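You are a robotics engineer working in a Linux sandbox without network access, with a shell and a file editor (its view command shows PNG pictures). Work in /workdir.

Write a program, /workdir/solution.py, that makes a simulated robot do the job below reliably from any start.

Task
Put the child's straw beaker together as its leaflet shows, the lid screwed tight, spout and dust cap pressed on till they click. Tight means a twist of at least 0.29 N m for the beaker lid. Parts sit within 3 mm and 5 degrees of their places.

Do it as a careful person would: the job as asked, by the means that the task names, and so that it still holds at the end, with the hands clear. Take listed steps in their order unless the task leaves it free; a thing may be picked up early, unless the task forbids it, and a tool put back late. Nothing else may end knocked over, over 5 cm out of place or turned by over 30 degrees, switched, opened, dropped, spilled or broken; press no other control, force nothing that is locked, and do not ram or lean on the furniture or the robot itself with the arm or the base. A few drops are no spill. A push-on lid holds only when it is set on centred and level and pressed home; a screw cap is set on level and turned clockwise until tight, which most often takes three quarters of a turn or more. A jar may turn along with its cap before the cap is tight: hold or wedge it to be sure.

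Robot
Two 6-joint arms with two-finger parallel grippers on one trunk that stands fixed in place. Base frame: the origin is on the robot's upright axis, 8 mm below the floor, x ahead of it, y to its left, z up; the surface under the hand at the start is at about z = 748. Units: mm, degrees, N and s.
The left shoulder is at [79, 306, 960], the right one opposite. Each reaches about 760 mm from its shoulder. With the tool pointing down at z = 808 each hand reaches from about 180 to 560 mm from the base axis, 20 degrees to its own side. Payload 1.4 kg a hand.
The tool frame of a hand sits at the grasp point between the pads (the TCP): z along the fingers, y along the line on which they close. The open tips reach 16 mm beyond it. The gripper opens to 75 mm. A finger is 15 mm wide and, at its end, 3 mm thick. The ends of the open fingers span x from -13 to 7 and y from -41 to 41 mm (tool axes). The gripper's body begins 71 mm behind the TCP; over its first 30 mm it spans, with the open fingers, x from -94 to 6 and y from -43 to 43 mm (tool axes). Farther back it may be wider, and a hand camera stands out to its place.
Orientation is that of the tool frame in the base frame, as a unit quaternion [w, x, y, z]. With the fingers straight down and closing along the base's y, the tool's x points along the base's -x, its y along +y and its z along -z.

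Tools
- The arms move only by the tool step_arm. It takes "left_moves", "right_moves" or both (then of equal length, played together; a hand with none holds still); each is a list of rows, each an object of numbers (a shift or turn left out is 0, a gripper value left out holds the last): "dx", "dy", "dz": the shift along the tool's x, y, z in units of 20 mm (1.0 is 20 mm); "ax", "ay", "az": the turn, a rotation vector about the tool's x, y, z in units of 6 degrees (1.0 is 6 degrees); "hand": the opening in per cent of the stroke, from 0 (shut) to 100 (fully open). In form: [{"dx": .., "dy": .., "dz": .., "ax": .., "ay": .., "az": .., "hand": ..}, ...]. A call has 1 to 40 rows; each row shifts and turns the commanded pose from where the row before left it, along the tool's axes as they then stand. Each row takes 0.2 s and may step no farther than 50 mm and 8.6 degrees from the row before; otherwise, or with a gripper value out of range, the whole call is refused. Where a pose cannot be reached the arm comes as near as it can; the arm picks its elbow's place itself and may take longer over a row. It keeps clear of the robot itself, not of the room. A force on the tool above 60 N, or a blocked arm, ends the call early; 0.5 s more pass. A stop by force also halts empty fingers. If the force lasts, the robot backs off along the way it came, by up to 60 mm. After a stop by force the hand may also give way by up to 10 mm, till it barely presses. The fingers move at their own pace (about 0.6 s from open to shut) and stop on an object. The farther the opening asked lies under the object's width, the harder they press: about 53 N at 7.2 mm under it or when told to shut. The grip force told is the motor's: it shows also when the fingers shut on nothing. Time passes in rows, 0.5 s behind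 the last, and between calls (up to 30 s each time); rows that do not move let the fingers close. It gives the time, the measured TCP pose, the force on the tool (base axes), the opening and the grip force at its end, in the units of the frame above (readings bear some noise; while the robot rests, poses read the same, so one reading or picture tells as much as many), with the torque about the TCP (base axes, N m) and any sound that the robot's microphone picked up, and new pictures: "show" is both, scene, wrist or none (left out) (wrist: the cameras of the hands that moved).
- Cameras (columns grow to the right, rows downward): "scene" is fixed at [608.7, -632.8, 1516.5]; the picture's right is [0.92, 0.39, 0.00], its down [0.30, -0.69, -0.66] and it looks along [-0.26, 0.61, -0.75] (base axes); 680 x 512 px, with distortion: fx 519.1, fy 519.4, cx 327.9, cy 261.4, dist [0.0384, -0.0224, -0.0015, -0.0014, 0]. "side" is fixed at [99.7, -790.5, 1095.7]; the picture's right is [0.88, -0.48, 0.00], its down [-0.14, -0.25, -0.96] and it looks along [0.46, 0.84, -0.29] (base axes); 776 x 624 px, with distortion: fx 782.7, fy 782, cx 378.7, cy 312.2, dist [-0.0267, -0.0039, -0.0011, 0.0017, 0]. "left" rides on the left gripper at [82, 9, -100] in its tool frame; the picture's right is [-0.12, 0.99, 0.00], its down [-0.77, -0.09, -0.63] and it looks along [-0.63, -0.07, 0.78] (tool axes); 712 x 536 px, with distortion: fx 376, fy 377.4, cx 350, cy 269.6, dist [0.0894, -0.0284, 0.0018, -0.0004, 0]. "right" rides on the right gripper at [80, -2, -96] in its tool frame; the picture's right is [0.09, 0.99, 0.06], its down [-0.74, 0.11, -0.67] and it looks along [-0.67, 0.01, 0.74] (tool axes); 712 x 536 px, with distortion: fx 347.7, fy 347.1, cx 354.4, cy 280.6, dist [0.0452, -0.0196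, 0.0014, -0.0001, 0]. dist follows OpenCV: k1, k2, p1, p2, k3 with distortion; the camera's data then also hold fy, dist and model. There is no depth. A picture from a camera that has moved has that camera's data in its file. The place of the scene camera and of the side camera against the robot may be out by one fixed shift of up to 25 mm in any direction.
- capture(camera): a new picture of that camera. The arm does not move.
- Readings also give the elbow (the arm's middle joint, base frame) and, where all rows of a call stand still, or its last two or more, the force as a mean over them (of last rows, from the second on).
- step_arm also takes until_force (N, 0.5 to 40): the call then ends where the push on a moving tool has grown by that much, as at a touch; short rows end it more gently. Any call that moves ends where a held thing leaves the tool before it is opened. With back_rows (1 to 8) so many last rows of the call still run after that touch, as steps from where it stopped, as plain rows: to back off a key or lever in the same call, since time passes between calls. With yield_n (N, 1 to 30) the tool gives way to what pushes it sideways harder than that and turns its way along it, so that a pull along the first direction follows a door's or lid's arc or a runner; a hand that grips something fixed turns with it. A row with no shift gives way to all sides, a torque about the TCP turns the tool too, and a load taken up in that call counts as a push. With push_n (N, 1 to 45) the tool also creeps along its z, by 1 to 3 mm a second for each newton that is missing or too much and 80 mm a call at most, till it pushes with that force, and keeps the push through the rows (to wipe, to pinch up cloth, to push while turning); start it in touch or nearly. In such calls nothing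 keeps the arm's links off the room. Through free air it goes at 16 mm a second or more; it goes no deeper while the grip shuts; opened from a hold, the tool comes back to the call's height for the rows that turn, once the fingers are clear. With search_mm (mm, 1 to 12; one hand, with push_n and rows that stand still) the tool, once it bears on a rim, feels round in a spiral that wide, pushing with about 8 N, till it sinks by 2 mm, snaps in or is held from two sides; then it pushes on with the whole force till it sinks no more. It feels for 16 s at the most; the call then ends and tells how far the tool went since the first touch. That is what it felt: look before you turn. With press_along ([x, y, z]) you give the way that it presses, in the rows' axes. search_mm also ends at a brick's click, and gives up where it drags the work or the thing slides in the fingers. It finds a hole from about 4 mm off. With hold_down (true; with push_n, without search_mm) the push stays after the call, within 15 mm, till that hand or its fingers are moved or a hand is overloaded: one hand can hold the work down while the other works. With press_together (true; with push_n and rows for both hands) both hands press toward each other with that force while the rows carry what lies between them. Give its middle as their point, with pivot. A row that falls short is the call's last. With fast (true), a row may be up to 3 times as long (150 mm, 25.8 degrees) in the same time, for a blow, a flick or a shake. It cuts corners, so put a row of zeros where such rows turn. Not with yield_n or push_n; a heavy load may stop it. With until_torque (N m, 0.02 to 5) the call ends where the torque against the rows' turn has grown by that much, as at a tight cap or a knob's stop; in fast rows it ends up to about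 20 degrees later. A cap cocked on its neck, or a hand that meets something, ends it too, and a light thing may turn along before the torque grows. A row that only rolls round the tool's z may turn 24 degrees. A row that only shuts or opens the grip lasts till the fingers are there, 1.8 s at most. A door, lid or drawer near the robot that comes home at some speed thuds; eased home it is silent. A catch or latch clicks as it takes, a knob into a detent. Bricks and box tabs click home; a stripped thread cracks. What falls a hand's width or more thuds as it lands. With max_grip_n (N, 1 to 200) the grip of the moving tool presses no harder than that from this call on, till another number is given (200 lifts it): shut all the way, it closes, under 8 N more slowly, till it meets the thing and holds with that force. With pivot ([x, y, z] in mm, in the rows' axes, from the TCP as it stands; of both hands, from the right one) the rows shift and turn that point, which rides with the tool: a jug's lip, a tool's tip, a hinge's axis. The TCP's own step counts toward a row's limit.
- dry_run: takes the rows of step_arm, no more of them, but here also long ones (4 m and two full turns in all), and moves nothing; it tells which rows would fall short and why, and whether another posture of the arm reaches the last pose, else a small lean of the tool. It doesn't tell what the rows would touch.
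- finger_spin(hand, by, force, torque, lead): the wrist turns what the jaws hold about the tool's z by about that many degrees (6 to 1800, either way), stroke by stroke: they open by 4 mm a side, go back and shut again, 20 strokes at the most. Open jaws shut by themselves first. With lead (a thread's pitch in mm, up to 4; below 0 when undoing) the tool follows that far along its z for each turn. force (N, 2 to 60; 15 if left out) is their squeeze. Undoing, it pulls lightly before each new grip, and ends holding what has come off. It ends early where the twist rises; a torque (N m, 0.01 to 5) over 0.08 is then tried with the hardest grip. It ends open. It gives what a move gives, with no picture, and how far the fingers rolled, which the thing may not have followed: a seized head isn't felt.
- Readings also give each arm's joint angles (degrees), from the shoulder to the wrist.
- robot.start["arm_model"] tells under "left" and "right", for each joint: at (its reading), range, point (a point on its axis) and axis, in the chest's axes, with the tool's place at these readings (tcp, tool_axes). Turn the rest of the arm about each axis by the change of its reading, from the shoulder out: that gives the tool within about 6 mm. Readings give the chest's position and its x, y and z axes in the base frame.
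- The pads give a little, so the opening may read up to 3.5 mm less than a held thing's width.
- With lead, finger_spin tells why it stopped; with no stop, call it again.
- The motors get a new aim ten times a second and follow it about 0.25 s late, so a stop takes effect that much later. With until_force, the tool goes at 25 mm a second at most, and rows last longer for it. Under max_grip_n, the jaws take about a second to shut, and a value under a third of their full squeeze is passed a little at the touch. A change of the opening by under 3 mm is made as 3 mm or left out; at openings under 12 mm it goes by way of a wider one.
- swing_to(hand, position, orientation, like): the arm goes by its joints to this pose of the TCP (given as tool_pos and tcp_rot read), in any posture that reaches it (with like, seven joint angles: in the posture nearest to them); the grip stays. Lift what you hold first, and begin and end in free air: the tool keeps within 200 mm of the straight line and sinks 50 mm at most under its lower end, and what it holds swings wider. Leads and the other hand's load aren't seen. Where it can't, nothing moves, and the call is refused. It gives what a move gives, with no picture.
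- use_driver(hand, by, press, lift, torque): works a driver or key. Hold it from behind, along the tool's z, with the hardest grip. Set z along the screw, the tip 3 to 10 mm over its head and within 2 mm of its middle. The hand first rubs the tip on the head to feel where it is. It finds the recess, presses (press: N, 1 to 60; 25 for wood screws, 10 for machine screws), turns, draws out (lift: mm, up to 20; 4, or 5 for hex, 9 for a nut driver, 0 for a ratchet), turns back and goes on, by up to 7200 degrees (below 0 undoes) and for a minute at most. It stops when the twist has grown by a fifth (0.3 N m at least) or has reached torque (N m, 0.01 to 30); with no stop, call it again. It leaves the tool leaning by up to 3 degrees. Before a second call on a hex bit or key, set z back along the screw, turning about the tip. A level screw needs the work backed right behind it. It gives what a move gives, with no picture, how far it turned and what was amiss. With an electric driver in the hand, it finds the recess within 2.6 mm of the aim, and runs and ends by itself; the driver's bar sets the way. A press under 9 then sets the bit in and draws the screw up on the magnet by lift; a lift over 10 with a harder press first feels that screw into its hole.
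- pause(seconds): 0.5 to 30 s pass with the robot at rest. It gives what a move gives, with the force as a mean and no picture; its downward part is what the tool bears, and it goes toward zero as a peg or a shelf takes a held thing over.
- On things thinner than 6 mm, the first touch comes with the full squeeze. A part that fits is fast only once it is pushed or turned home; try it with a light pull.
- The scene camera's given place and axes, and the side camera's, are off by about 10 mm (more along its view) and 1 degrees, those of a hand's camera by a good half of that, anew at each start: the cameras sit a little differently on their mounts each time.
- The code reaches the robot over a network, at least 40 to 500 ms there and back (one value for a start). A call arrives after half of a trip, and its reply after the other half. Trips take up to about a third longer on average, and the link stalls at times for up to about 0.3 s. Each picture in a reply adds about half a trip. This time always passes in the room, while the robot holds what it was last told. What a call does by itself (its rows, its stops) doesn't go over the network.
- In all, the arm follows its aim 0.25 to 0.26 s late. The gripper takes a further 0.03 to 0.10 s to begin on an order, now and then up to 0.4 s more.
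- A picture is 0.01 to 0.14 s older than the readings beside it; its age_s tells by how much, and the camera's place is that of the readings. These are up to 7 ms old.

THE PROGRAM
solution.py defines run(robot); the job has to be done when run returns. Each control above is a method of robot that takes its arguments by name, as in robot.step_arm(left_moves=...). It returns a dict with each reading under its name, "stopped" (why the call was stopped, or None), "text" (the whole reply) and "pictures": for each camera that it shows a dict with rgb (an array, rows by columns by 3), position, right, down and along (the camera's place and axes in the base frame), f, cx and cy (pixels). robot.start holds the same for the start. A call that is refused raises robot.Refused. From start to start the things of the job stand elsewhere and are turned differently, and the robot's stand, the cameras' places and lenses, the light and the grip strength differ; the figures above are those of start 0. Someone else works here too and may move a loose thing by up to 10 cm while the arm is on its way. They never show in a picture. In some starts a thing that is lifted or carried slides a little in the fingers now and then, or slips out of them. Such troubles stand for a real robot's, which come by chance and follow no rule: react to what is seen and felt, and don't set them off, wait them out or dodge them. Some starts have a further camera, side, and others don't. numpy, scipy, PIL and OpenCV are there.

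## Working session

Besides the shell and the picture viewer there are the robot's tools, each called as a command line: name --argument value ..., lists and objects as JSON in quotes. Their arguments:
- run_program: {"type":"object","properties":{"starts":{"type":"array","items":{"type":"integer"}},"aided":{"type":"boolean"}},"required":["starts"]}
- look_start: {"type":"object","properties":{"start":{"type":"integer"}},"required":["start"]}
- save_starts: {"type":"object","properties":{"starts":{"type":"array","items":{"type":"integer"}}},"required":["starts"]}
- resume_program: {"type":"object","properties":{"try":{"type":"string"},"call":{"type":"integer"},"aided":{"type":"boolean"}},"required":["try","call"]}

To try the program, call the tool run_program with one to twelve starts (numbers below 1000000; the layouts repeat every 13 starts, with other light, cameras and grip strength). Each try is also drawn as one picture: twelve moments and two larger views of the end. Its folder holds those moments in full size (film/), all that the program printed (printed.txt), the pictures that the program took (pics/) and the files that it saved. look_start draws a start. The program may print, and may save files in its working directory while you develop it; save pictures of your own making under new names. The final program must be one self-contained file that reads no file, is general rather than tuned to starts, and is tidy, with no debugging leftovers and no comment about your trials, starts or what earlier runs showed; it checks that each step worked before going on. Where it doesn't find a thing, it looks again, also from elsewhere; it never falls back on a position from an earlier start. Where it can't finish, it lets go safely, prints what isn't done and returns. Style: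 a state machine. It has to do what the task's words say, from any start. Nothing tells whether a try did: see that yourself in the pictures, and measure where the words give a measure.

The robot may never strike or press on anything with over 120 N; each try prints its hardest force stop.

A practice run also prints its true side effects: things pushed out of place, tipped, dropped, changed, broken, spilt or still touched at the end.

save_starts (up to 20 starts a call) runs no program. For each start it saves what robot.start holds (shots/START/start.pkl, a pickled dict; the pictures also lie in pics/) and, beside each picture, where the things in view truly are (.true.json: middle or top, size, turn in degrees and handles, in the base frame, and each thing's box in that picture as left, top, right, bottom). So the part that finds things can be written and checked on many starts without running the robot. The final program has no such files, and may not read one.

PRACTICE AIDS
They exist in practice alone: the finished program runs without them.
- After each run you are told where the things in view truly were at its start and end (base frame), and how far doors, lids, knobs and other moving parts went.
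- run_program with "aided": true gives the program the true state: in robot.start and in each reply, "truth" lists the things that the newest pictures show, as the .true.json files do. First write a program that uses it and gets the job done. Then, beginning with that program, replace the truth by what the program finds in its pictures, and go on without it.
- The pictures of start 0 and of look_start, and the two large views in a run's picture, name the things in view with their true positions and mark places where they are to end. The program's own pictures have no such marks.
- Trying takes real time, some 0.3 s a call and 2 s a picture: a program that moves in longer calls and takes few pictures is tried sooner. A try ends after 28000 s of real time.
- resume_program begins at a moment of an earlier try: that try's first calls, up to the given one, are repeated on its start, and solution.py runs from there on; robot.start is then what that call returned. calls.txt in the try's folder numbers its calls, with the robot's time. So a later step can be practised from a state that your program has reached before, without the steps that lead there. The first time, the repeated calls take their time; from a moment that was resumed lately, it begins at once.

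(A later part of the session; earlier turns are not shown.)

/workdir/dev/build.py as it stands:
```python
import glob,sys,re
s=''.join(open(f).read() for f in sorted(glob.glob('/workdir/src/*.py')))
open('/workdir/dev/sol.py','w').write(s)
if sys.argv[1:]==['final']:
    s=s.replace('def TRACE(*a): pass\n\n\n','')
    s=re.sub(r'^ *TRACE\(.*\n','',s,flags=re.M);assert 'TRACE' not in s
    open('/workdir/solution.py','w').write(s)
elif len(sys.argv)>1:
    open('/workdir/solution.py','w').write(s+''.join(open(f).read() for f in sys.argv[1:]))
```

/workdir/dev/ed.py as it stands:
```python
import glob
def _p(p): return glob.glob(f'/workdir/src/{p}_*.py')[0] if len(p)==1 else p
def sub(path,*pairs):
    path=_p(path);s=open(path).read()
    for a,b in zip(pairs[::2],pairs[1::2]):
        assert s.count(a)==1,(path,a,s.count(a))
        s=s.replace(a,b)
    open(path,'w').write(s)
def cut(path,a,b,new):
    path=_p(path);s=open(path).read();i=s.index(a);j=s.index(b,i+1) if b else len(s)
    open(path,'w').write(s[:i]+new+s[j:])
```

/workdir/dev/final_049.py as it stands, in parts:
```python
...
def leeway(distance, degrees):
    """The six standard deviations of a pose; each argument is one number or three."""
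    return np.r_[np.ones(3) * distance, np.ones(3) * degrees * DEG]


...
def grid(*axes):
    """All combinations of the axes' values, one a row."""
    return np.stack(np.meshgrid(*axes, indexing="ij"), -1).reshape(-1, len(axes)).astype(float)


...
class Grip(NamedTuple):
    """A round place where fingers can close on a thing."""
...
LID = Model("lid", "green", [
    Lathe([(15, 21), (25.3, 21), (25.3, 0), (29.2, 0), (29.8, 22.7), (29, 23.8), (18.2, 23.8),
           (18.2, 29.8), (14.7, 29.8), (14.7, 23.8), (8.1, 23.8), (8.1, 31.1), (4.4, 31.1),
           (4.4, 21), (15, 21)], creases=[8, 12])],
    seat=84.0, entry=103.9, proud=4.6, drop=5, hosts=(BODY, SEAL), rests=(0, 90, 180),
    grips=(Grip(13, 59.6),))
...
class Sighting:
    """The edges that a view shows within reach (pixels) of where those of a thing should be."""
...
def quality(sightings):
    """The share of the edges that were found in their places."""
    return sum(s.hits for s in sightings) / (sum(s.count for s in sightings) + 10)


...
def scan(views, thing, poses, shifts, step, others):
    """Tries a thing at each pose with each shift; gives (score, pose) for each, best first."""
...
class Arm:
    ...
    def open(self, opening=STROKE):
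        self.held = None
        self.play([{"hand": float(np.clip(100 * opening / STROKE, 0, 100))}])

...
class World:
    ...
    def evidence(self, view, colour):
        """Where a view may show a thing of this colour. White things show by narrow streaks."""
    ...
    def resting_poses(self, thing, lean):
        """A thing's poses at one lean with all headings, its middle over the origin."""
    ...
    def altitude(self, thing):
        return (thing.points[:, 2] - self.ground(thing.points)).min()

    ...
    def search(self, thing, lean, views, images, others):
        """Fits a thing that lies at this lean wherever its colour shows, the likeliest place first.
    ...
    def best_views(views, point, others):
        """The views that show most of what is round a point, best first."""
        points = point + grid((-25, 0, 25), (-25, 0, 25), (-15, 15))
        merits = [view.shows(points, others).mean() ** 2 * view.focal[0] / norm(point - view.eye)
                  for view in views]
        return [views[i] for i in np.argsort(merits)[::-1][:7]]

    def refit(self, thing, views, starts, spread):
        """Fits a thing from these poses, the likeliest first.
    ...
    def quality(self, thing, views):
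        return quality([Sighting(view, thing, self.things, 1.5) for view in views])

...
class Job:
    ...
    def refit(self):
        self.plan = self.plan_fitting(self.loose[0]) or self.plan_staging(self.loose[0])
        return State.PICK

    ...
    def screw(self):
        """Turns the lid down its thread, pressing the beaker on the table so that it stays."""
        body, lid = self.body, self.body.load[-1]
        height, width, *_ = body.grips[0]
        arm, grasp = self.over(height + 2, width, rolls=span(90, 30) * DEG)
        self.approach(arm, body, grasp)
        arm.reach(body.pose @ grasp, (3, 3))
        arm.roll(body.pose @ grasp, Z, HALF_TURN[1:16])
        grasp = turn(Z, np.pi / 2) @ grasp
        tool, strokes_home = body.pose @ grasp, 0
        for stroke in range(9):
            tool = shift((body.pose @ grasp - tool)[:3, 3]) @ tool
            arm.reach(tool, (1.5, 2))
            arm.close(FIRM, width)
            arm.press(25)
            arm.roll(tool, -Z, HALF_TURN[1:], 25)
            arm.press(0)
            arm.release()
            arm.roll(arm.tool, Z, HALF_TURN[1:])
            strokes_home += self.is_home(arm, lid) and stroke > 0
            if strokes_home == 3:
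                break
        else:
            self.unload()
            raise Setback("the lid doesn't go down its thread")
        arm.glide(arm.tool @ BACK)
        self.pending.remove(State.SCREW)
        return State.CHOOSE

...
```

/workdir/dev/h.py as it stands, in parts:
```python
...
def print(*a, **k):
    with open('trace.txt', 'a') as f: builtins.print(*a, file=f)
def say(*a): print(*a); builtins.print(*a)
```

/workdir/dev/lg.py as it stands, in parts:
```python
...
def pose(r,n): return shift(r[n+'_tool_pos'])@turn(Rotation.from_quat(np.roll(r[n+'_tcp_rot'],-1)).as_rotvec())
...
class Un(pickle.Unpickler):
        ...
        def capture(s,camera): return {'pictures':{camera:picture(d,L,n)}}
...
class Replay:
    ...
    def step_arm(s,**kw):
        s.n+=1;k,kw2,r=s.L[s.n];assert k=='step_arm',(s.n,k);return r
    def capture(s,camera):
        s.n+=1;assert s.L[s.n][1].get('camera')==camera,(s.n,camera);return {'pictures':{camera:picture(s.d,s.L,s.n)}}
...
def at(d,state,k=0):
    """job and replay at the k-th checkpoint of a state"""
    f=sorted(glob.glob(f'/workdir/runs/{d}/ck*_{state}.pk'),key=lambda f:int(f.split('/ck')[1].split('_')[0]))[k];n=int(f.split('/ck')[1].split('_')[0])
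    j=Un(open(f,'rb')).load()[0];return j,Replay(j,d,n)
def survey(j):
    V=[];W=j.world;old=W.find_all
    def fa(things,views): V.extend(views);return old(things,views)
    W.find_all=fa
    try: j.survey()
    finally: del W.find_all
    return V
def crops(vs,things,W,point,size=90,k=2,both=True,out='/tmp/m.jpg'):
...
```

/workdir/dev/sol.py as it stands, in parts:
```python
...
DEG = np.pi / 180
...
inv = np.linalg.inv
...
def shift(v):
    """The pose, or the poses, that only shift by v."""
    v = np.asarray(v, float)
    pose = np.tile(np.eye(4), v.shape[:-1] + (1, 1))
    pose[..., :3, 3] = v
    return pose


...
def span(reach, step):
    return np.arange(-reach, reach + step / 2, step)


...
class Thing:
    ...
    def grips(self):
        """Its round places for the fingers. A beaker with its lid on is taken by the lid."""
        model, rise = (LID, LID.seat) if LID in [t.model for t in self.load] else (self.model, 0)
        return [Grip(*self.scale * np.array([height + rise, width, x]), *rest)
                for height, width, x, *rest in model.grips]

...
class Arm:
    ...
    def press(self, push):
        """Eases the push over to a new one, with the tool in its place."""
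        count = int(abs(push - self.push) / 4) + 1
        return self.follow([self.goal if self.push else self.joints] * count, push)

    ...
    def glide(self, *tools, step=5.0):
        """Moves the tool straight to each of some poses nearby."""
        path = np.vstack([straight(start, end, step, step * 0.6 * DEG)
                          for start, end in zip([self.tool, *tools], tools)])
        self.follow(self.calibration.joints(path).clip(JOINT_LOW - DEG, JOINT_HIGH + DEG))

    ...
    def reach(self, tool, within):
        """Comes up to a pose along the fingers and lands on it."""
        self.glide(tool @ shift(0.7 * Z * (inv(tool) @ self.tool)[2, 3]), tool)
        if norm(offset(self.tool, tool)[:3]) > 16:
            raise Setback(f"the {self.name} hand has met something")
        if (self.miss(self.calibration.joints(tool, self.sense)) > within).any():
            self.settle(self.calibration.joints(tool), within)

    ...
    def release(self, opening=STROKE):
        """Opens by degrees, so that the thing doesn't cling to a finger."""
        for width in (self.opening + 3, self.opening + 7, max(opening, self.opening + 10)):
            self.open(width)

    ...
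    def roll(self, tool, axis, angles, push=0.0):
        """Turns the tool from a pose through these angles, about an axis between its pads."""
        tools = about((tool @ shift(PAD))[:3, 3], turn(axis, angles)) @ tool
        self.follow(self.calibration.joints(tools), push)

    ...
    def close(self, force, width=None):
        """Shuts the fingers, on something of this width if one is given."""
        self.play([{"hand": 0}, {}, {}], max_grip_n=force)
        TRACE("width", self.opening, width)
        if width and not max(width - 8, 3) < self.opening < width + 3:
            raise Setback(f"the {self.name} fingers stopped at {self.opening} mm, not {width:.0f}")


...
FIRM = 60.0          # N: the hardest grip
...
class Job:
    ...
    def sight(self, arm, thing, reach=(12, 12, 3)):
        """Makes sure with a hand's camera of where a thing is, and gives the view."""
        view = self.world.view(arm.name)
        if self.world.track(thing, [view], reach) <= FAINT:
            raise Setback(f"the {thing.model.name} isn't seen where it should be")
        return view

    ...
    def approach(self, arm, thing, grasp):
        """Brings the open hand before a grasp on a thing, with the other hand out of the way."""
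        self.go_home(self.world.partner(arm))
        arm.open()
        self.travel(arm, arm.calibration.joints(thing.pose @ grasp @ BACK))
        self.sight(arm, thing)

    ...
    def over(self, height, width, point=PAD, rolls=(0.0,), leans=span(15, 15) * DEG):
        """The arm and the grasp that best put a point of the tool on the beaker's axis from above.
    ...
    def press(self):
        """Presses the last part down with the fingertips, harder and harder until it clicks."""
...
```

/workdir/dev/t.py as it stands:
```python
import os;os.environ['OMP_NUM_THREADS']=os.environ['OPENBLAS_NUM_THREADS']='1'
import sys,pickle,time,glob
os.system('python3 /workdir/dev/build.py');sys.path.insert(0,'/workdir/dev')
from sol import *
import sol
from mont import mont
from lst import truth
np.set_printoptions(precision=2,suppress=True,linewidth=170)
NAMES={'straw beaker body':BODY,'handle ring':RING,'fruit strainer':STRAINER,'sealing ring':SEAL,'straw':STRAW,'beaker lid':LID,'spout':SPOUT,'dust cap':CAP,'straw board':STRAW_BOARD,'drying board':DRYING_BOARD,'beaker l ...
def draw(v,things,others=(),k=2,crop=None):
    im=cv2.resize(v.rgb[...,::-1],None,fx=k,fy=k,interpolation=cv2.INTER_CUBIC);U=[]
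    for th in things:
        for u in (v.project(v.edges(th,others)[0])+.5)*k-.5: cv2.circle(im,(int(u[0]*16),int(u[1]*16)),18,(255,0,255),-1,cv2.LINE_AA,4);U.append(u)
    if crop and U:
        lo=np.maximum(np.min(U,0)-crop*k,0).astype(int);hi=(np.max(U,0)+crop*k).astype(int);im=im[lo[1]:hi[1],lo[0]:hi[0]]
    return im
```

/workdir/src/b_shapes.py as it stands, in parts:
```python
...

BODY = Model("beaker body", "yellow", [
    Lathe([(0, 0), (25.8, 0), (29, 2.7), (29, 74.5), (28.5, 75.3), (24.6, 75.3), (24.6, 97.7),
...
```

View /tmp/m.jpg

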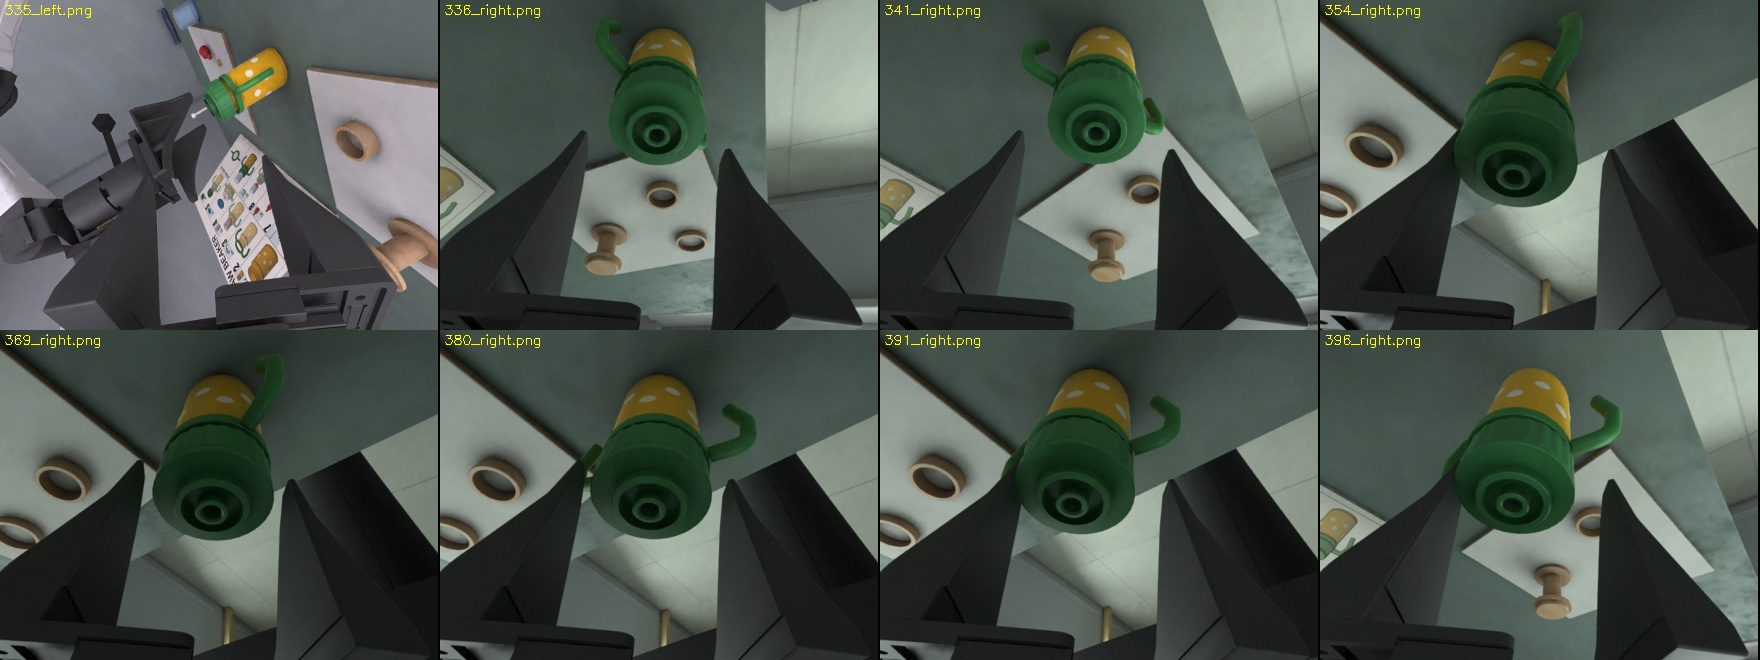

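```bash
cd /workdir && grep -n "^LID = " -A8 src/b_shapes.py; grep -n "^BODY = " -A8 src/b_shapes.py; grep -n "def grips" -A12 src/b_shapes.py; grep -n "class Grip" -A12 src/b_shapes.py; for d in runs/045_start3[7-9] runs/045_start4[0-3]; do awk '/^== /{s=($5=="SCREW")} s&&/width|track/' $d/trace.txt | sed 's/beaker body//' | awk '{$1="";printf "%s |",$0}' | cut -c1-420; echo; done
cat > solution.py <<'E'
import numpy as np
from scipy.spatial.transform import Rotation as R
def run(robot):
    def show(tag,r):
        t=robot.capture(camera='right')['truth'];l=[x for x in t if x['name']=='beaker lid'][0]
        M=R.from_quat(np.roll(r['right_tcp_rot'],-1)).as_matrix()
        print(tag,r['right_width'],r['right_grip_force'],r['right_ft_force'],r['right_tool_pos'],l['centre'],l['tilt'],((np.array(l['centre'])-r['right_tool_pos'])@M).round(1))
    def go(tag,*rows,**k):
        r=robot.step_arm(right_moves=list(rows),**k);show(tag,r);return r
    r=go('start',{})
    w=r['right_width']
    r=go('o1',{'hand':(w+3)/.75});r=go('o2',{'hand':(w+7)/.75});r=go('o3',{'hand':100})
    r=go('wait',*[{}]*10)
    r=go('up',*[{'dz':-.2}]*6,{},{})
E
```

```text
234:LID = Model("lid", "green", [
235-    Lathe([(15, 21), (25.3, 21), (25.3, 0), (29.2, 0), (29.8, 22.7), (29, 23.8), (18.2, 23.8),
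236-           (18.2, 29.8), (14.7, 29.8), (14.7, 23.8), (8.1, 23.8), (8.1, 31.1), (4.4, 31.1),
237-           (4.4, 21), (15, 21)], creases=[8, 12])],
238-    seat=84.0, entry=103.9, proud=4.6, drop=5, hosts=(BODY, SEAL), rests=(0, 90, 180),
239-    grips=(Grip(13, 59.6),))
240-STRAW = Model("straw", "white", [
241-    Lathe([(0, 0), (2.2, 0), (4, 3.6), (4, 104.3), (7.5, 104.3), (7.5, 113.4), (5.9, 115.4),
242-           (2.7, 115.4), (2.7, 110), (0, 110)], creases=[7])],
213:BODY = Model("beaker body", "yellow", [
214-    Lathe([(0, 0), (25.8, 0), (29, 2.7), (29, 74.5), (28.5, 75.3), (24.6, 75.3), (24.6, 97.7),
215-           (23.9, 98.4), (21.3, 98.4), (21.3, 3), (0, 3)], creases=[8])],
216-    grips=(Grip(91, 49), Grip(62, 58)), rests=(0, 90))
217-RING = Model("handle ring", "green", [
218-    Lathe([(28, 50.4), (30.8, 50.4), (30.8, 57.7), (25.4, 57.7), (25.4, 50.4), (28, 50.4)]),
219-    Tube(HANDLE, 4.3), Tube(HANDLE * [-1, 1, 1], 4.3)],
220-    seat=24.9, entry=48.0, drop=3, hosts=(BODY,), play=1.2, rests=(0, 60, 180),
221-    grips=(Grip(54, 61.6), *[Grip(height, 8.6, side * x, side * lean, depth=13)
338:    def grips(self):
339-        """Its round places for the fingers. A beaker with its lid on is taken by the lid."""
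340-        model, rise = (LID, LID.seat) if LID in [t.model for t in self.load] else (self.model, 0)
341-        return [Grip(*self.scale * np.array([height + rise, width, x]), *rest)
342-                for height, width, x, *rest in model.grips]
343-
344-    def seat_on(self, beaker, above=0.0):
345-        return beaker.pose @ shift((self.model.seat * self.scale + above) * Z)
346-
347-    def move(self, pose):
348-        for thing in self.load:
349-            thing.pose = pose @ inv(self.pose) @ thing.pose
350-        self.pose = pose
165:class Grip(NamedTuple):
166-    """A round place where fingers can close on a thing."""
167-
168-    height: float
169-    width: float
170-    x: float = 0.0
171-    lean: float = 0.0   # of its axis, from z toward x
172-    depth: float = 8.0  # how far the fingertips reach past it
173-
174-
175-@dataclass(eq=False)
176-class Model:
177-    """A kind of thing at its nominal size, with its foot at the origin and its axis along z."""
 track 0.76 [ 0.2 -1.1 -0. -0. 0. -0.2] | width 57.5 58.05 | track 0.69 [-1.1 -0.1 -2.6 0.1 0.1 0.6] | width 57.5 58.05 | track 0.71 [-0.6 0.3 -1.8 0.1 -0. 1. ] | width 57.5 58.05 | track 0.62 [-1.7 1.6 -0.8 0.1 0.1 0.9] |

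 track 0.78 [ 0.5 -0.5 0.6 -0. -0. -0.2] | width 61.8 62.52 | track 0.59 [-0.3 0.9 -3.2 0. 0.5 -0.7] | width 61.8 62.52 | track 0.67 [ 0. 0.2 -1.1 0.1 0.1 0.9] | width 61.8 62.52 | track 0.68 [-1. 0.2 -1.8 -0.1 0.1 0.7] |

 track 0.77 [-0.2 -0.1 0.1 -0.1 -0.1 -0.3] | width 56.2 58.05 | track 0.69 [-4.1 -1.9 -2.3 -0. 0.2 -1. ] | width 56.2 58.05 | track 0.71 [-0.9 -0.9 -1.5 0. 0.1 0.1] | width 56.2 58.05 | track 0.64 [-2.8 0.8 -0.8 0.2 0.1 -0. ] |

 track 0.72 [-0. 0.4 -0.3 0.1 0.1 -0. ] | width 56.0 57.18 | track 0.66 [ 0.3 -1.3 -1.3 -0.3 -0.1 -2. ] | width 56.0 57.18 | track 0.70 [-2.9 -0.9 -1.6 -0. 0.1 0.8] | width 56.0 57.18 | track 0.71 [-1. 0.2 -1.6 0.2 -0. -1.1] | width 56.0 57.18 | track 0.66 [-2.1 4. -0.7 0.2 0.1 0.3] |

 track 0.69 [-1.2 -1.2 -0.7 -0.3 0.3 -0.1] | width 54.3 55.69 | track 0.54 [-0.3 0.4 -2.2 0.2 -0.3 -0.3] | width 54.2 55.69 | track 0.59 [-1.4 0.3 -2. 0. 0.2 0.5] | width 54.2 55.69 | track 0.60 [-2.5 1.9 -1.1 0.1 -0.1 -0. ] |
```

resume_program --try "049_start52" --call 341 --aided true

```text
start 52: the program ran to its end; ended at 767 s after 12 calls; force stops 0; side effects: straw cup lid is still touched; picture: runs/051_start52/film.png
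truly, at the start (base frame, mm): straw beaker body middle [475.0, -127.0, 796.0], turned 126.0 degrees; handle ring middle [659.0, 187.0, 780.0], turned -46.0 degrees; fruit strainer middle [485.0, 274.0, 781.0], turned -95.0 degrees; sealing ring middle [471.0, 101.0, 769.0], turned 69.0 degrees; straw middle [499.0, -405.0, 812.0], turned -123.0 degrees; beaker lid middle [545.0, -368.0, 772.0], turned 174.0 degrees; spout middle [363.0, -318.0, 768.0], turned -29.0 degrees; dust cap middle [276.0, -328.0, 772.0], turned 77.0 degrees; straw board middle [436.0, -343.0, 772.0], turned -100.0 degrees; drying board middle [534.0, 155.0, 782.0], turned -95.0 degrees
truly, at the end (base frame, mm): straw beaker body middle [393.0, -51.0, 808.0], turned 98.0 degrees; handle ring middle [393.0, -52.0, 814.0], turned -116.0 degrees; fruit strainer middle [393.0, -51.0, 833.0], turned 175.0 degrees; sealing ring middle [394.0, -51.0, 857.0], turned 12.0 degrees; straw middle [499.0, -405.0, 812.0], turned -123.0 degrees; beaker lid middle [394.0, -52.0, 857.0], turned 54.0 degrees; spout middle [363.0, -318.0, 768.0], turned -29.0 degrees; dust cap middle [276.0, -328.0, 772.0], turned 77.0 degrees; drying board middle [534.0, 155.0, 782.0], turned -94.0 degrees; straw board middle [436.0, -343.0, 772.0], turned -100.0 degrees; beaker leaflet middle [754.0, -214.0, 881.0], turned -96.0 degrees
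start 55.9 52.8 [0.2, 0.1, -0.4] [401.6, -34.4, 858.2] [404.0, -44.0, 847.0] 0 [-9.4 -4.6 10.7]
o1 58.9 0.0 [-1.8, -1.0, -0.6] [400.6, -34.6, 858.1] [402.0, -46.0, 847.0] 1 [-10.3  -6.4  10.4]
o2 63.0 0.0 [-1.2, -1.1, -1.1] [400.8, -34.6, 858.2] [401.0, -47.0, 847.0] 1 [-10.4  -8.   10.4]
o3 75.0 0.0 [-0.9, -0.8, -0.9] [401.1, -34.4, 858.2] [396.0, -50.0, 847.0] 1 [ -9.7 -14.1  10.1]
wait 75.0 0.1 [-0.6, -1.6, -1.6] [401.1, -34.4, 858.2] [396.0, -50.0, 847.0] 1 [ -9.7 -14.1  10.1]
up 74.8 0.1 [-0.3, -0.5, -3.3] [399.2, -36.9, 868.9] [394.0, -52.0, 857.0] 1 [ -9.3 -13.7  11. ]
```

```bash
cd /workdir && cat > /tmp/base.py <<'E'
import numpy as np
from scipy.spatial.transform import Rotation as R
def run(robot):
    def show(tag,r):
        t=robot.capture(camera='right')['truth'];l=[x for x in t if x['name']=='beaker lid'][0]
        M=R.from_quat(np.roll(r['right_tcp_rot'],-1)).as_matrix()
        print(tag,r['right_width'],r['right_ft_force'][2],r['right_tool_pos'][2],l['centre'],l['tilt'],((np.array(l['centre'])-r['right_tool_pos'])@M).round(1))
    def go(tag,*rows,**k):
        r=robot.step_arm(right_moves=list(rows),**k)
        if tag: show(tag,r)
        return r
E
cp /tmp/base.py solution.py; cat >> solution.py <<'E'
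    go('open',{'hand':100})
    go('close10',{'hand':0},{},{},max_grip_n=10);go('open',{'hand':100})
    go('close60',{'hand':0},{},{},max_grip_n=60);go('open',{'hand':100})
    for i in range(6): go('down',*[{'dz':.1}]*3,{},{})
    go('up',*[{'dz':-.2}]*14,{},{})
E
```

```text
(no output)
```

resume_program --try "049_start52" --call 341 --aided true

```text
start 52: the program ran to its end; ended at 779 s after 24 calls; force stops 0; side effects: none; picture: runs/052_start52/film.png
truly, at the start (base frame, mm): straw beaker body middle [475.0, -127.0, 796.0], turned 126.0 degrees; handle ring middle [659.0, 187.0, 780.0], turned -46.0 degrees; fruit strainer middle [485.0, 274.0, 781.0], turned -95.0 degrees; sealing ring middle [471.0, 101.0, 769.0], turned 69.0 degrees; straw middle [499.0, -405.0, 812.0], turned -123.0 degrees; beaker lid middle [545.0, -368.0, 772.0], turned 174.0 degrees; spout middle [363.0, -318.0, 768.0], turned -29.0 degrees; dust cap middle [276.0, -328.0, 772.0], turned 77.0 degrees; straw board middle [436.0, -343.0, 772.0], turned -100.0 degrees; drying board middle [534.0, 155.0, 782.0], turned -95.0 degrees
truly, at the end (base frame, mm): straw beaker body middle [398.0, -48.0, 796.0], turned 96.0 degrees; handle ring middle [397.0, -48.0, 802.0], turned -119.0 degrees; fruit strainer middle [397.0, -47.0, 821.0], turned 172.0 degrees; straw middle [499.0, -405.0, 812.0], turned -123.0 degrees; beaker lid middle [398.0, -48.0, 846.0], turned 51.0 degrees; spout middle [363.0, -318.0, 768.0], turned -29.0 degrees; dust cap middle [276.0, -328.0, 772.0], turned 77.0 degrees; drying board middle [534.0, 155.0, 782.0], turned -94.0 degrees; straw board middle [436.0, -343.0, 772.0], turned -100.0 degrees; beaker leaflet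 middle [754.0, -214.0, 881.0], turned -96.0 degrees
open 75.0 -0.9 858.2 [396.0, -50.0, 847.0] 1 [ -9.7 -14.1  10.1]
close10 56.4 0.6 858.4 [404.0, -44.0, 847.0] 1 [-9.8 -4.9 10.8]
open 75.0 -1.8 858.4 [397.0, -49.0, 847.0] 1 [ -9.4 -14.   10.3]
close60 56.1 0.8 858.3 [404.0, -44.0, 847.0] 1 [-9.7 -5.  10.7]
open 75.0 -1.3 858.3 [397.0, -49.0, 847.0] 2 [ -9.5 -13.8  10.2]
down 75.0 0.2 857.2 [398.0, -49.0, 846.0] 2 [ -9.5 -14.7  10. ]
down 75.0 3.8 856.8 [398.0, -49.0, 846.0] 2 [ -9.8 -14.7   9.5]
down 75.0 7.0 856.1 [398.0, -48.0, 846.0] 2 [-10.8 -14.    8.8]
down 75.0 10.1 855.7 [397.0, -48.0, 846.0] 2 [-10.3 -15.    8.3]
down 75.0 12.5 855.0 [397.0, -47.0, 846.0] 2 [ -9.5 -14.2   7.6]
down 75.0 11.6 846.9 [398.0, -46.0, 846.0] 1 [-10.6 -14.1  -0.7]
up 75.0 -0.4 869.1 [398.0, -48.0, 846.0] 0 [-10.9  -8.1  22.3]
```

```bash
cd /workdir && cp /tmp/base.py solution.py; cat >> solution.py <<'E'
    def rel(r):
        t=robot.capture(camera='right')['truth'];l=[x for x in t if x['name']=='beaker lid'][0]
        return (np.array(l['centre'])-r['right_tool_pos'])@R.from_quat(np.roll(r['right_tcp_rot'],-1)).as_matrix()
    def shake(dz): return go('',{'dz':dz/20},*[{'dz':s*a/20} for a,s in zip((10,18,14,10,6,2),(-1,1,-1,1,-1,1))],{},{})
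    go('',{'hand':100})
    go('',*[{'dz':.1}]*18,{},{});go('',*[{'dz':-.2}]*9,{},{})
    shake(-8)
    for i in range(22):
        shake(.75)
        go('',{'hand':0},{},{},max_grip_n=60)
        s=(-1)**i
        r=go('',*[{'dz':.3}]*8,*[{'ax':.5*s}]*4,*[{'az':.7}]*3,*[{'az':-.7}]*3,*[{'ax':-.5*s}]*4,*[{'dz':-.3}]*8,{},{})
        a=rel(r);b=rel(go('',{'hand':100}))
        print(i,a.round(1),round(b[1]-a[1],1))
        if abs(b[1]-a[1])>7:
            go('',*[{'dz':.1}]*20,{},{});go('',*[{'dz':-.2}]*10,{},{})
E
```

```text
(no output)
```

resume_program --try "049_start52" --call 341 --aided true

```text
start 52: the program ran to its end; ended at 1037 s after 136 calls; force stops 0; side effects: none; picture: runs/053_start52/film.png
truly, at the start (base frame, mm): straw beaker body middle [475.0, -127.0, 796.0], turned 126.0 degrees; handle ring middle [659.0, 187.0, 780.0], turned -46.0 degrees; fruit strainer middle [485.0, 274.0, 781.0], turned -95.0 degrees; sealing ring middle [471.0, 101.0, 769.0], turned 69.0 degrees; straw middle [499.0, -405.0, 812.0], turned -123.0 degrees; beaker lid middle [545.0, -368.0, 772.0], turned 174.0 degrees; spout middle [363.0, -318.0, 768.0], turned -29.0 degrees; dust cap middle [276.0, -328.0, 772.0], turned 77.0 degrees; straw board middle [436.0, -343.0, 772.0], turned -100.0 degrees; drying board middle [534.0, 155.0, 782.0], turned -95.0 degrees
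truly, at the end (base frame, mm): straw beaker body middle [371.0, 23.0, 777.0], turned 38.0 degrees; handle ring middle [375.0, 18.0, 778.0], turned -143.0 degrees; straw middle [499.0, -405.0, 812.0], turned -123.0 degrees; beaker lid middle [401.0, -16.0, 777.0], turned 38.0 degrees; spout middle [363.0, -318.0, 768.0], turned -29.0 degrees; dust cap middle [276.0, -328.0, 772.0], turned 77.0 degrees; drying board middle [540.0, 168.0, 782.0], turned -98.0 degrees; straw board middle [436.0, -343.0, 772.0], turned -100.0 degrees; beaker leaflet middle [754.0, -214.0, 881.0], turned -96.0 degrees
0 [-10.1  -4.7  15.6] 0.3
1 [-10.6  -4.5  17.1] 2.9
2 [-7.7 -4.2 17.5] -0.1
3 [-7.1 -4.9 20. ] 0.0
4 [-6.  -4.  18.3] 2.1
5 [-2.1 -4.1 18.5] 3.6
6 [ 4.1 -4.8 18.5] 3.2
7 [12.6 -2.  39. ] -0.3
8 [13.6 -2.8 33.1] 1.9
9 [12.1 -3.7 32. ] 2.6
10 [13.4 -3.5 31.8] 3.1
11 [12.7 -3.5 32.3] 3.5
12 [12.3 -3.7 29.7] 2.4
13 [12.1 -4.1 30.1] 2.8
14 [13.5 -1.3 28.4] 1.2
15 [12.6 -3.6 28.6] 0.5
16 [13.7 -4.8 26.5] 3.3
17 [12.6 -4.5 27.6] 1.1
18 [13.4 -3.5 25.8] 0.6
19 [12.5 -4.6 24.9] 3.8
20 [13.4 -3.1 23.9] 2.4
21 [12.2 -1.7 22.9] -0.7
```

```bash
cd /workdir && ls runs/045_start4[1-3]/ck*TIGHTEN* ; cat > dev/x9.py <<'E'
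body=JOB.body;height,width,*_=body.grips[0]
arm,grasp=JOB.over(height,width,rolls=span(90,30)*DEG)
JOB.approach(arm,body,grasp)
def lid():
    T={t['name']:t for t in PX.capture(camera=arm.name)['truth']};return np.array(T['beaker lid']['centre'],float)
for d in (9,8,7,6,5,4,3,2,1,0,-1,-2):
  out=[]
  for s in (1,-1):
    JOB.sight(arm,body)
    tool=shift(d*Z)@body.pose@grasp
    arm.reach(tool,(1.5,.7));arm.close(FIRM,width);arm.press(25)
    for ax,a in ((tool[:3,0],s*np.array([2,4,6,8,8,6,4,2,0])),(Z,np.array([-5,-10,-5,0]))): arm.roll(tool,ax,a*DEG,25)
    arm.press(0);top=(inv(arm.tool)@body.pose@shift(107.8*body.scale*Z))[2,3]
    a=lid();arm.release();b=lid();m=(b-a)@arm.tool[:3,1];out+=[round(top,1),round(m,1)]
    if abs(m)>(75-width)/2-2:
        out+=['CLING']
        for p in (8,14,20): arm.press(p)
        arm.press(0);arm.glide(tool)
  say(d,*out)
E
f=$(ls runs/045_start41/ck*TIGHTEN*|head -1); echo "{\"from\":\"/workdir/$f\",\"exp\":\"/workdir/dev/x9.py\",\"quiet\":1}" > dev/cfg.json; python3 dev/build.py dev/h.py; grep width runs/045_start41/trace.txt | sed -n 7,8p
```

```text
runs/045_start41/ck325_TIGHTEN.pk
runs/045_start42/ck280_TIGHTEN.pk
runs/045_start43/ck269_TIGHTEN.pk
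    306 width 56.2 58.05
    316 width 56.2 58.05
```

resume_program --try "045_start41" --call 325 --aided true

```text
start 41: the program crashed; ended at 1104 s after 237 calls; force stops 1, the hardest at 60 N; side effects: straw cup ring is still touched; picture: runs/054_start41/film.png
truly, at the start (base frame, mm): straw beaker body middle [494.0, -74.0, 786.0], turned 86.0 degrees; handle ring middle [590.0, 242.0, 770.0], turned -52.0 degrees; fruit strainer middle [434.0, 163.0, 771.0], turned 42.0 degrees; sealing ring middle [490.0, 72.0, 759.0], turned -101.0 degrees; straw middle [550.0, -395.0, 802.0], turned 61.0 degrees; beaker lid middle [360.0, -434.0, 758.0], turned -118.0 degrees; spout middle [579.0, -295.0, 758.0], turned -117.0 degrees; dust cap middle [375.0, -326.0, 770.0], turned -55.0 degrees; straw board middle [500.0, -352.0, 762.0], turned -77.0 degrees; drying board middle [545.0, 133.0, 772.0], turned -87.0 degrees
truly, at the end (base frame, mm): straw beaker body middle [381.0, -85.0, 787.0], turned -2.0 degrees; handle ring middle [381.0, -85.0, 793.0], turned -177.0 degrees; fruit strainer middle [380.0, -85.0, 811.0], turned -74.0 degrees; sealing ring middle [380.0, -85.0, 835.0], turned 140.0 degrees; straw middle [550.0, -395.0, 802.0], turned 61.0 degrees; beaker lid middle [381.0, -85.0, 836.0], turned 100.0 degrees; spout middle [579.0, -295.0, 758.0], turned -117.0 degrees; dust cap middle [375.0, -326.0, 770.0], turned -55.0 degrees; drying board middle [545.0, 133.0, 772.0], turned -87.0 degrees; straw board middle [500.0, -352.0, 762.0], turned -77.0 degrees; beaker leaflet middle [787.0, -17.0, 871.0], turned -97.0 degrees
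9 6.9 0.8 6.1 0.0
8 5.7 0.0 6.1 -0.3
7 3.7 0.0 5.0 0.0
6 3.1 0.6 3.9 0.0
5 2.2 -0.8 2.6 -0.8
4 2.2 0.6 1.0 0.0
3 0.9 0.0 0.4 -0.8
2 -1.0 0.0 -1.1 -0.2
Traceback (most recent call last):
  File "solution.py", line 2516, in run
    if CFG.get('exp'): return exec(open(CFG['exp']).read(), globals())
                              ~~~~^^^^^^^^^^^^^^^^^^^^^^^^^^^^^^^^^^^^
  File "<string>", line 12, in <module>
  File "solution.py", line 1160, in roll
    self.follow(self.calibration.joints(tools), push)
    ~~~~~~~~~~~^^^^^^^^^^^^^^^^^^^^^^^^^^^^^^^^^^^^^^
  File "solution.py", line 1085, in follow
    return self.send(aims + 3 * aims[-1:] + [aims[-1] - lead], **options)
           ~~~~~~~~~^^^^^^^^^^^^^^^^^^^^^^^^^^^^^^^^^^^^^^^^^^^^^^^^^^^^^
  File "solution.py", line 1061, in send
    return self.play([dict(zip(ROW_KEYS, step.tolist())) for step in steps], **options)
           ~~~~~~~~~^^^^^^^^^^^^^^^^^^^^^^^^^^^^^^^^^^^^^^^^^^^^^^^^^^^^^^^^^^^^^^^^^^^
  File "solution.py", line 1050, in play
    raise Setback(f"the {self.name} arm stopped: {reply['stopped'] or 'out of reach'}")
<run_path>.Setback: the right arm stopped: stopped in row 7 (right hand): the force on the tool passed its limit at 60 N (the readings are from after the stop); the commanded pose is now the measured one
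```

```bash
cd /workdir && cp dev/final_049.py solution.py && cd dev && cat > /tmp/e1.py <<'E'
import sys; sys.path.insert(0,'/workdir/dev')
from ed import *
sub('b','grips=(Grip(13, 59.6),))','grips=(Grip(15, 59.6),))')
sub('g','self.over(height + 2, width, rolls','self.over(height + LID.proud, width, rolls')
E
python3 /tmp/e1.py && python3 build.py && cat > y.py <<'E'
from lg import *
j,R=at('050_start54','SURVEY');V=survey(j);W=j.world
for a in j.arms: a.robot=None
W.robot=None
class Pk(pickle.Pickler):
    def persistent_id(s, o):
        if isinstance(o, (Model, type)):
            for k, v in vars(sol).items():
                if v is o: return k
Pk(open('/tmp/s54.pk','wb')).dump((j,V))
c=W.parts[2];oth=[t for t in W.things if t is not c]
images=[W.evidence(v,'white') for v in V]
for k,r in enumerate(W.search(c,0,V,images,oth)):
    print(k,r and round(r[0],2),c.middle,round(W.altitude(c),1))
    if k>7: break
p=np.array([430,163,771.]);near=W.best_views(V,p,oth)
P=W.resting_poses(c,0);rk=scan(near[:4],c,shift(p*[1,1,0])@P,grid(span(20,4),span(20,4),(0,8,16)),4,oth)
print(rk[0][0],W.refit(c,near,[rk[0][1]],leeway(5,12)),c.middle,W.altitude(c),[round(W.quality(c,[v]),2) for v in near],[round(float(Sighting(v,c,oth,1).coloured),2) for v in near],W.whites)
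crops(near,[c],W,p,110,2.2)
E
python3 y.py
```

```text
0 0.49 [429.74 164.   772.29] -2.4
1 None [620.   112.   765.81] -7.8
2 None [ 540.   -400.    765.81] -7.8
3 None [ 580.   -288.    765.81] -7.8
4 None [ 588.   -400.    765.81] -7.8
5 None [590.11 237.32 770.85] -5.6
6 None [ 348.   -680.    765.81] 0.0
7 None [484.    48.   765.81] -7.8
8 None [ 428.   -680.    765.81] 0.0
0.35857727824164276 0.5141690575117124 [429.55 163.3  773.48] -0.3630409327996631 [np.float64(0.38), np.float64(0.37), np.float64(0.34), np.float64(0.41), np.float64(0.36), np.float64(0.7), np.float64(0.74)] [0.91, 0.81, 0.92, 0.99, 0.96, 0.92, 0.94] {'scene': array([1.1 , 1.  , 0.94]), 'right': array([1.  , 1.  , 0.89]), 'left': array([1., 1., 1.]), 'side': array([1.02, 1.  , 0.93])}
```

View /tmp/m.jpg

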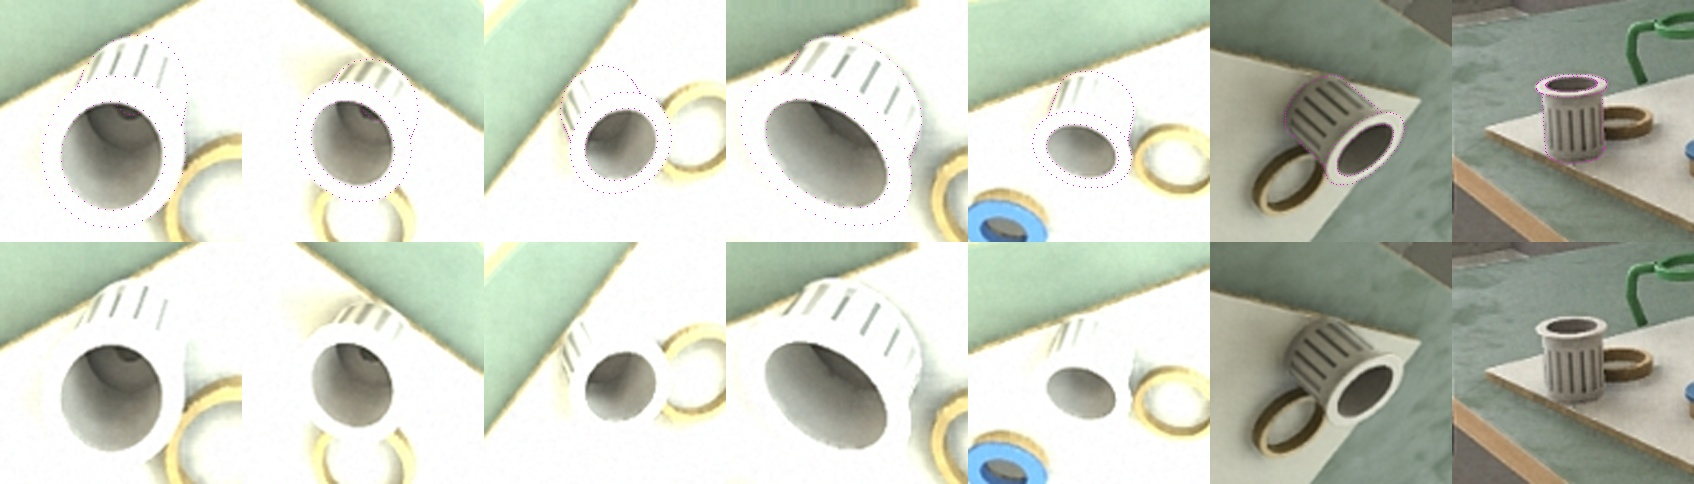

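```bash
cd /workdir && cat > dev/camstat.py <<'E'
import glob,cv2,numpy as np,re,sys
S={}
for f in sorted(glob.glob(sys.argv[1])):
    m=re.search(r'(?:start|shots/)(\d+)/.*_(left|right)\.png',f)
    if m: S[int(m[1]),m[2]]=f
R=[]
for (s,c),f in S.items():
    im=cv2.imread(f);g=im.mean(2).astype(np.float32)
    hp=np.abs(g-cv2.GaussianBlur(g,(0,0),1.5));a=cv2.GaussianBlur(g,(0,0),.7);b=cv2.GaussianBlur(g,(0,0),2.5)
    G=lambda x:np.percentile(np.hypot(*np.gradient(x)),99.7)
    R.append((s,c,(im.min(2)>245).mean(),np.percentile(g,90),np.median(hp)/np.median(g),G(a)/G(b)))
for k,n,sg in ((2,'burnt',-1),(3,'dark',1),(4,'noise',-1),(5,'blur',1)):
    print(n,'median %.3f'%np.median([r[k] for r in R]),[f'{r[0]}{r[1][0]} {r[k]:.3f}' for r in sorted(R,key=lambda r:sg*r[k])[:8]])
E
python3 dev/camstat.py 'runs/*/pics/000_*.png'
```

```text
burnt median 0.000 ['54l 0.193', '27r 0.020', '11l 0.013', '44l 0.008', '17l 0.001', '3r 0.001', '35l 0.000', '52l 0.000']
dark median 166.833 ['31r 132.333', '21r 132.667', '2l 134.333', '6r 134.667', '48r 136.000', '32l 137.667', '0l 138.000', '31l 138.333']
noise median 0.008 ['26l 0.021', '12r 0.020', '40l 0.018', '26r 0.017', '43r 0.016', '8l 0.016', '38r 0.015', '29l 0.015']
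blur median 2.355 ['44l 1.708', '42l 1.870', '31l 1.968', '40l 1.981', '28l 1.997', '43r 1.998', '32r 2.022', '19r 2.022']
```

save_starts --starts '[1000,1001,1002,1003,1004,1005,1006,1007,1008,1009,1010,1011,1012,1013,1014,1015,1016,1017,1018,1019]'

```text
shots/1000: start.pkl, pics/000_scene.true.json, pics/000_right.true.json, pics/000_left.true.json, pics/000_side.true.json
shots/1001: start.pkl, pics/000_scene.true.json, pics/000_right.true.json, pics/000_left.true.json, pics/000_side.true.json
shots/1002: start.pkl, pics/000_scene.true.json, pics/000_right.true.json, pics/000_left.true.json, pics/000_side.true.json
shots/1003: start.pkl, pics/000_scene.true.json, pics/000_right.true.json, pics/000_left.true.json, pics/000_side.true.json
shots/1004: start.pkl, pics/000_scene.true.json, pics/000_right.true.json, pics/000_left.true.json, pics/000_side.true.json
shots/1005: start.pkl, pics/000_scene.true.json, pics/000_right.true.json, pics/000_left.true.json, pics/000_side.true.json
shots/1006: start.pkl, pics/000_scene.true.json, pics/000_right.true.json, pics/000_left.true.json, pics/000_side.true.json
shots/1007: start.pkl, pics/000_scene.true.json, pics/000_right.true.json, pics/000_left.true.json, pics/000_side.true.json
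shots/1008: start.pkl, pics/000_scene.true.json, pics/000_right.true.json, pics/000_left.true.json, pics/000_side.true.json
shots/1009: start.pkl, pics/000_scene.true.json, pics/000_right.true.json, pics/000_left.true.json, pics/000_side.true.json
shots/1010: start.pkl, pics/000_scene.true.json, pics/000_right.true.json, pics/000_left.true.json, pics/000_side.true.json
shots/1011: start.pkl, pics/000_scene.true.json, pics/000_right.true.json, pics/000_left.true.json, pics/000_side.true.json
shots/1012: start.pkl, pics/000_scene.true.json, pics/000_right.true.json, pics/000_left.true.json, pics/000_side.true.json
shots/1013: start.pkl, pics/000_scene.true.json, pics/000_right.true.json, pics/000_left.true.json, pics/000_side.true.json
shots/1014: start.pkl, pics/000_scene.true.json, pics/000_right.true.json, pics/000_left.true.json, pics/000_side.true.json
shots/1015: start.pkl, pics/000_scene.true.json, pics/000_right.true.json, pics/000_left.true.json, pics/000_side.true.json
shots/1016: start.pkl, pics/000_scene.true.json, pics/000_right.true.json, pics/000_left.true.json, pics/000_side.true.json
shots/1017: start.pkl, pics/000_scene.true.json, pics/000_right.true.json, pics/000_left.true.json, pics/000_side.true.json
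shots/1018: start.pkl, pics/000_scene.true.json, pics/000_right.true.json, pics/000_left.true.json, pics/000_side.true.json
shots/1019: start.pkl, pics/000_scene.true.json, pics/000_right.true.json, pics/000_left.true.json, pics/000_side.true.json
```

save_starts --starts '[1020,1021,1022,1023,1024,1025,1026,1027,1028,1029,1030,1031,1032,1033,1034,1035,1036,1037,1038,1039]'

```text
shots/1020: start.pkl, pics/000_scene.true.json, pics/000_right.true.json, pics/000_left.true.json, pics/000_side.true.json
shots/1021: start.pkl, pics/000_scene.true.json, pics/000_right.true.json, pics/000_left.true.json, pics/000_side.true.json
shots/1022: start.pkl, pics/000_scene.true.json, pics/000_right.true.json, pics/000_left.true.json, pics/000_side.true.json
shots/1023: start.pkl, pics/000_scene.true.json, pics/000_right.true.json, pics/000_left.true.json, pics/000_side.true.json
shots/1024: start.pkl, pics/000_scene.true.json, pics/000_right.true.json, pics/000_left.true.json, pics/000_side.true.json
shots/1025: start.pkl, pics/000_scene.true.json, pics/000_right.true.json, pics/000_left.true.json, pics/000_side.true.json
shots/1026: start.pkl, pics/000_scene.true.json, pics/000_right.true.json, pics/000_left.true.json, pics/000_side.true.json
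shots/1027: start.pkl, pics/000_scene.true.json, pics/000_right.true.json, pics/000_left.true.json, pics/000_side.true.json
shots/1028: start.pkl, pics/000_scene.true.json, pics/000_right.true.json, pics/000_left.true.json, pics/000_side.true.json
shots/1029: start.pkl, pics/000_scene.true.json, pics/000_right.true.json, pics/000_left.true.json, pics/000_side.true.json
shots/1030: start.pkl, pics/000_scene.true.json, pics/000_right.true.json, pics/000_left.true.json, pics/000_side.true.json
shots/1031: start.pkl, pics/000_scene.true.json, pics/000_right.true.json, pics/000_left.true.json, pics/000_side.true.json
shots/1032: start.pkl, pics/000_scene.true.json, pics/000_right.true.json, pics/000_left.true.json, pics/000_side.true.json
shots/1033: start.pkl, pics/000_scene.true.json, pics/000_right.true.json, pics/000_left.true.json, pics/000_side.true.json
shots/1034: start.pkl, pics/000_scene.true.json, pics/000_right.true.json, pics/000_left.true.json, pics/000_side.true.json
shots/1035: start.pkl, pics/000_scene.true.json, pics/000_right.true.json, pics/000_left.true.json, pics/000_side.true.json
shots/1036: start.pkl, pics/000_scene.true.json, pics/000_right.true.json, pics/000_left.true.json, pics/000_side.true.json
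shots/1037: start.pkl, pics/000_scene.true.json, pics/000_right.true.json, pics/000_left.true.json, pics/000_side.true.json
shots/1038: start.pkl, pics/000_scene.true.json, pics/000_right.true.json, pics/000_left.true.json, pics/000_side.true.json
shots/1039: start.pkl, pics/000_scene.true.json, pics/000_right.true.json, pics/000_left.true.json, pics/000_side.true.json
```

save_starts --starts '[1040,1041,1042,1043,1044,1045,1046,1047,1048,1049,1050,1051,1052,1053,1054,1055,1056,1057,1058,1059]'

```text
shots/1040: start.pkl, pics/000_scene.true.json, pics/000_right.true.json, pics/000_left.true.json, pics/000_side.true.json
shots/1041: start.pkl, pics/000_scene.true.json, pics/000_right.true.json, pics/000_left.true.json, pics/000_side.true.json
shots/1042: start.pkl, pics/000_scene.true.json, pics/000_right.true.json, pics/000_left.true.json, pics/000_side.true.json
shots/1043: start.pkl, pics/000_scene.true.json, pics/000_right.true.json, pics/000_left.true.json, pics/000_side.true.json
shots/1044: start.pkl, pics/000_scene.true.json, pics/000_right.true.json, pics/000_left.true.json, pics/000_side.true.json
shots/1045: start.pkl, pics/000_scene.true.json, pics/000_right.true.json, pics/000_left.true.json, pics/000_side.true.json
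shots/1046: start.pkl, pics/000_scene.true.json, pics/000_right.true.json, pics/000_left.true.json, pics/000_side.true.json
shots/1047: start.pkl, pics/000_scene.true.json, pics/000_right.true.json, pics/000_left.true.json, pics/000_side.true.json
shots/1048: start.pkl, pics/000_scene.true.json, pics/000_right.true.json, pics/000_left.true.json, pics/000_side.true.json
shots/1049: start.pkl, pics/000_scene.true.json, pics/000_right.true.json, pics/000_left.true.json, pics/000_side.true.json
shots/1050: start.pkl, pics/000_scene.true.json, pics/000_right.true.json, pics/000_left.true.json, pics/000_side.true.json
shots/1051: start.pkl, pics/000_scene.true.json, pics/000_right.true.json, pics/000_left.true.json, pics/000_side.true.json
shots/1052: start.pkl, pics/000_scene.true.json, pics/000_right.true.json, pics/000_left.true.json, pics/000_side.true.json
shots/1053: start.pkl, pics/000_scene.true.json, pics/000_right.true.json, pics/000_left.true.json, pics/000_side.true.json
shots/1054: start.pkl, pics/000_scene.true.json, pics/000_right.true.json, pics/000_left.true.json, pics/000_side.true.json
shots/1055: start.pkl, pics/000_scene.true.json, pics/000_right.true.json, pics/000_left.true.json, pics/000_side.true.json
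shots/1056: start.pkl, pics/000_scene.true.json, pics/000_right.true.json, pics/000_left.true.json, pics/000_side.true.json
shots/1057: start.pkl, pics/000_scene.true.json, pics/000_right.true.json, pics/000_left.true.json, pics/000_side.true.json
shots/1058: start.pkl, pics/000_scene.true.json, pics/000_right.true.json, pics/000_left.true.json, pics/000_side.true.json
shots/1059: start.pkl, pics/000_scene.true.json, pics/000_right.true.json, pics/000_left.true.json, pics/000_side.true.json
```

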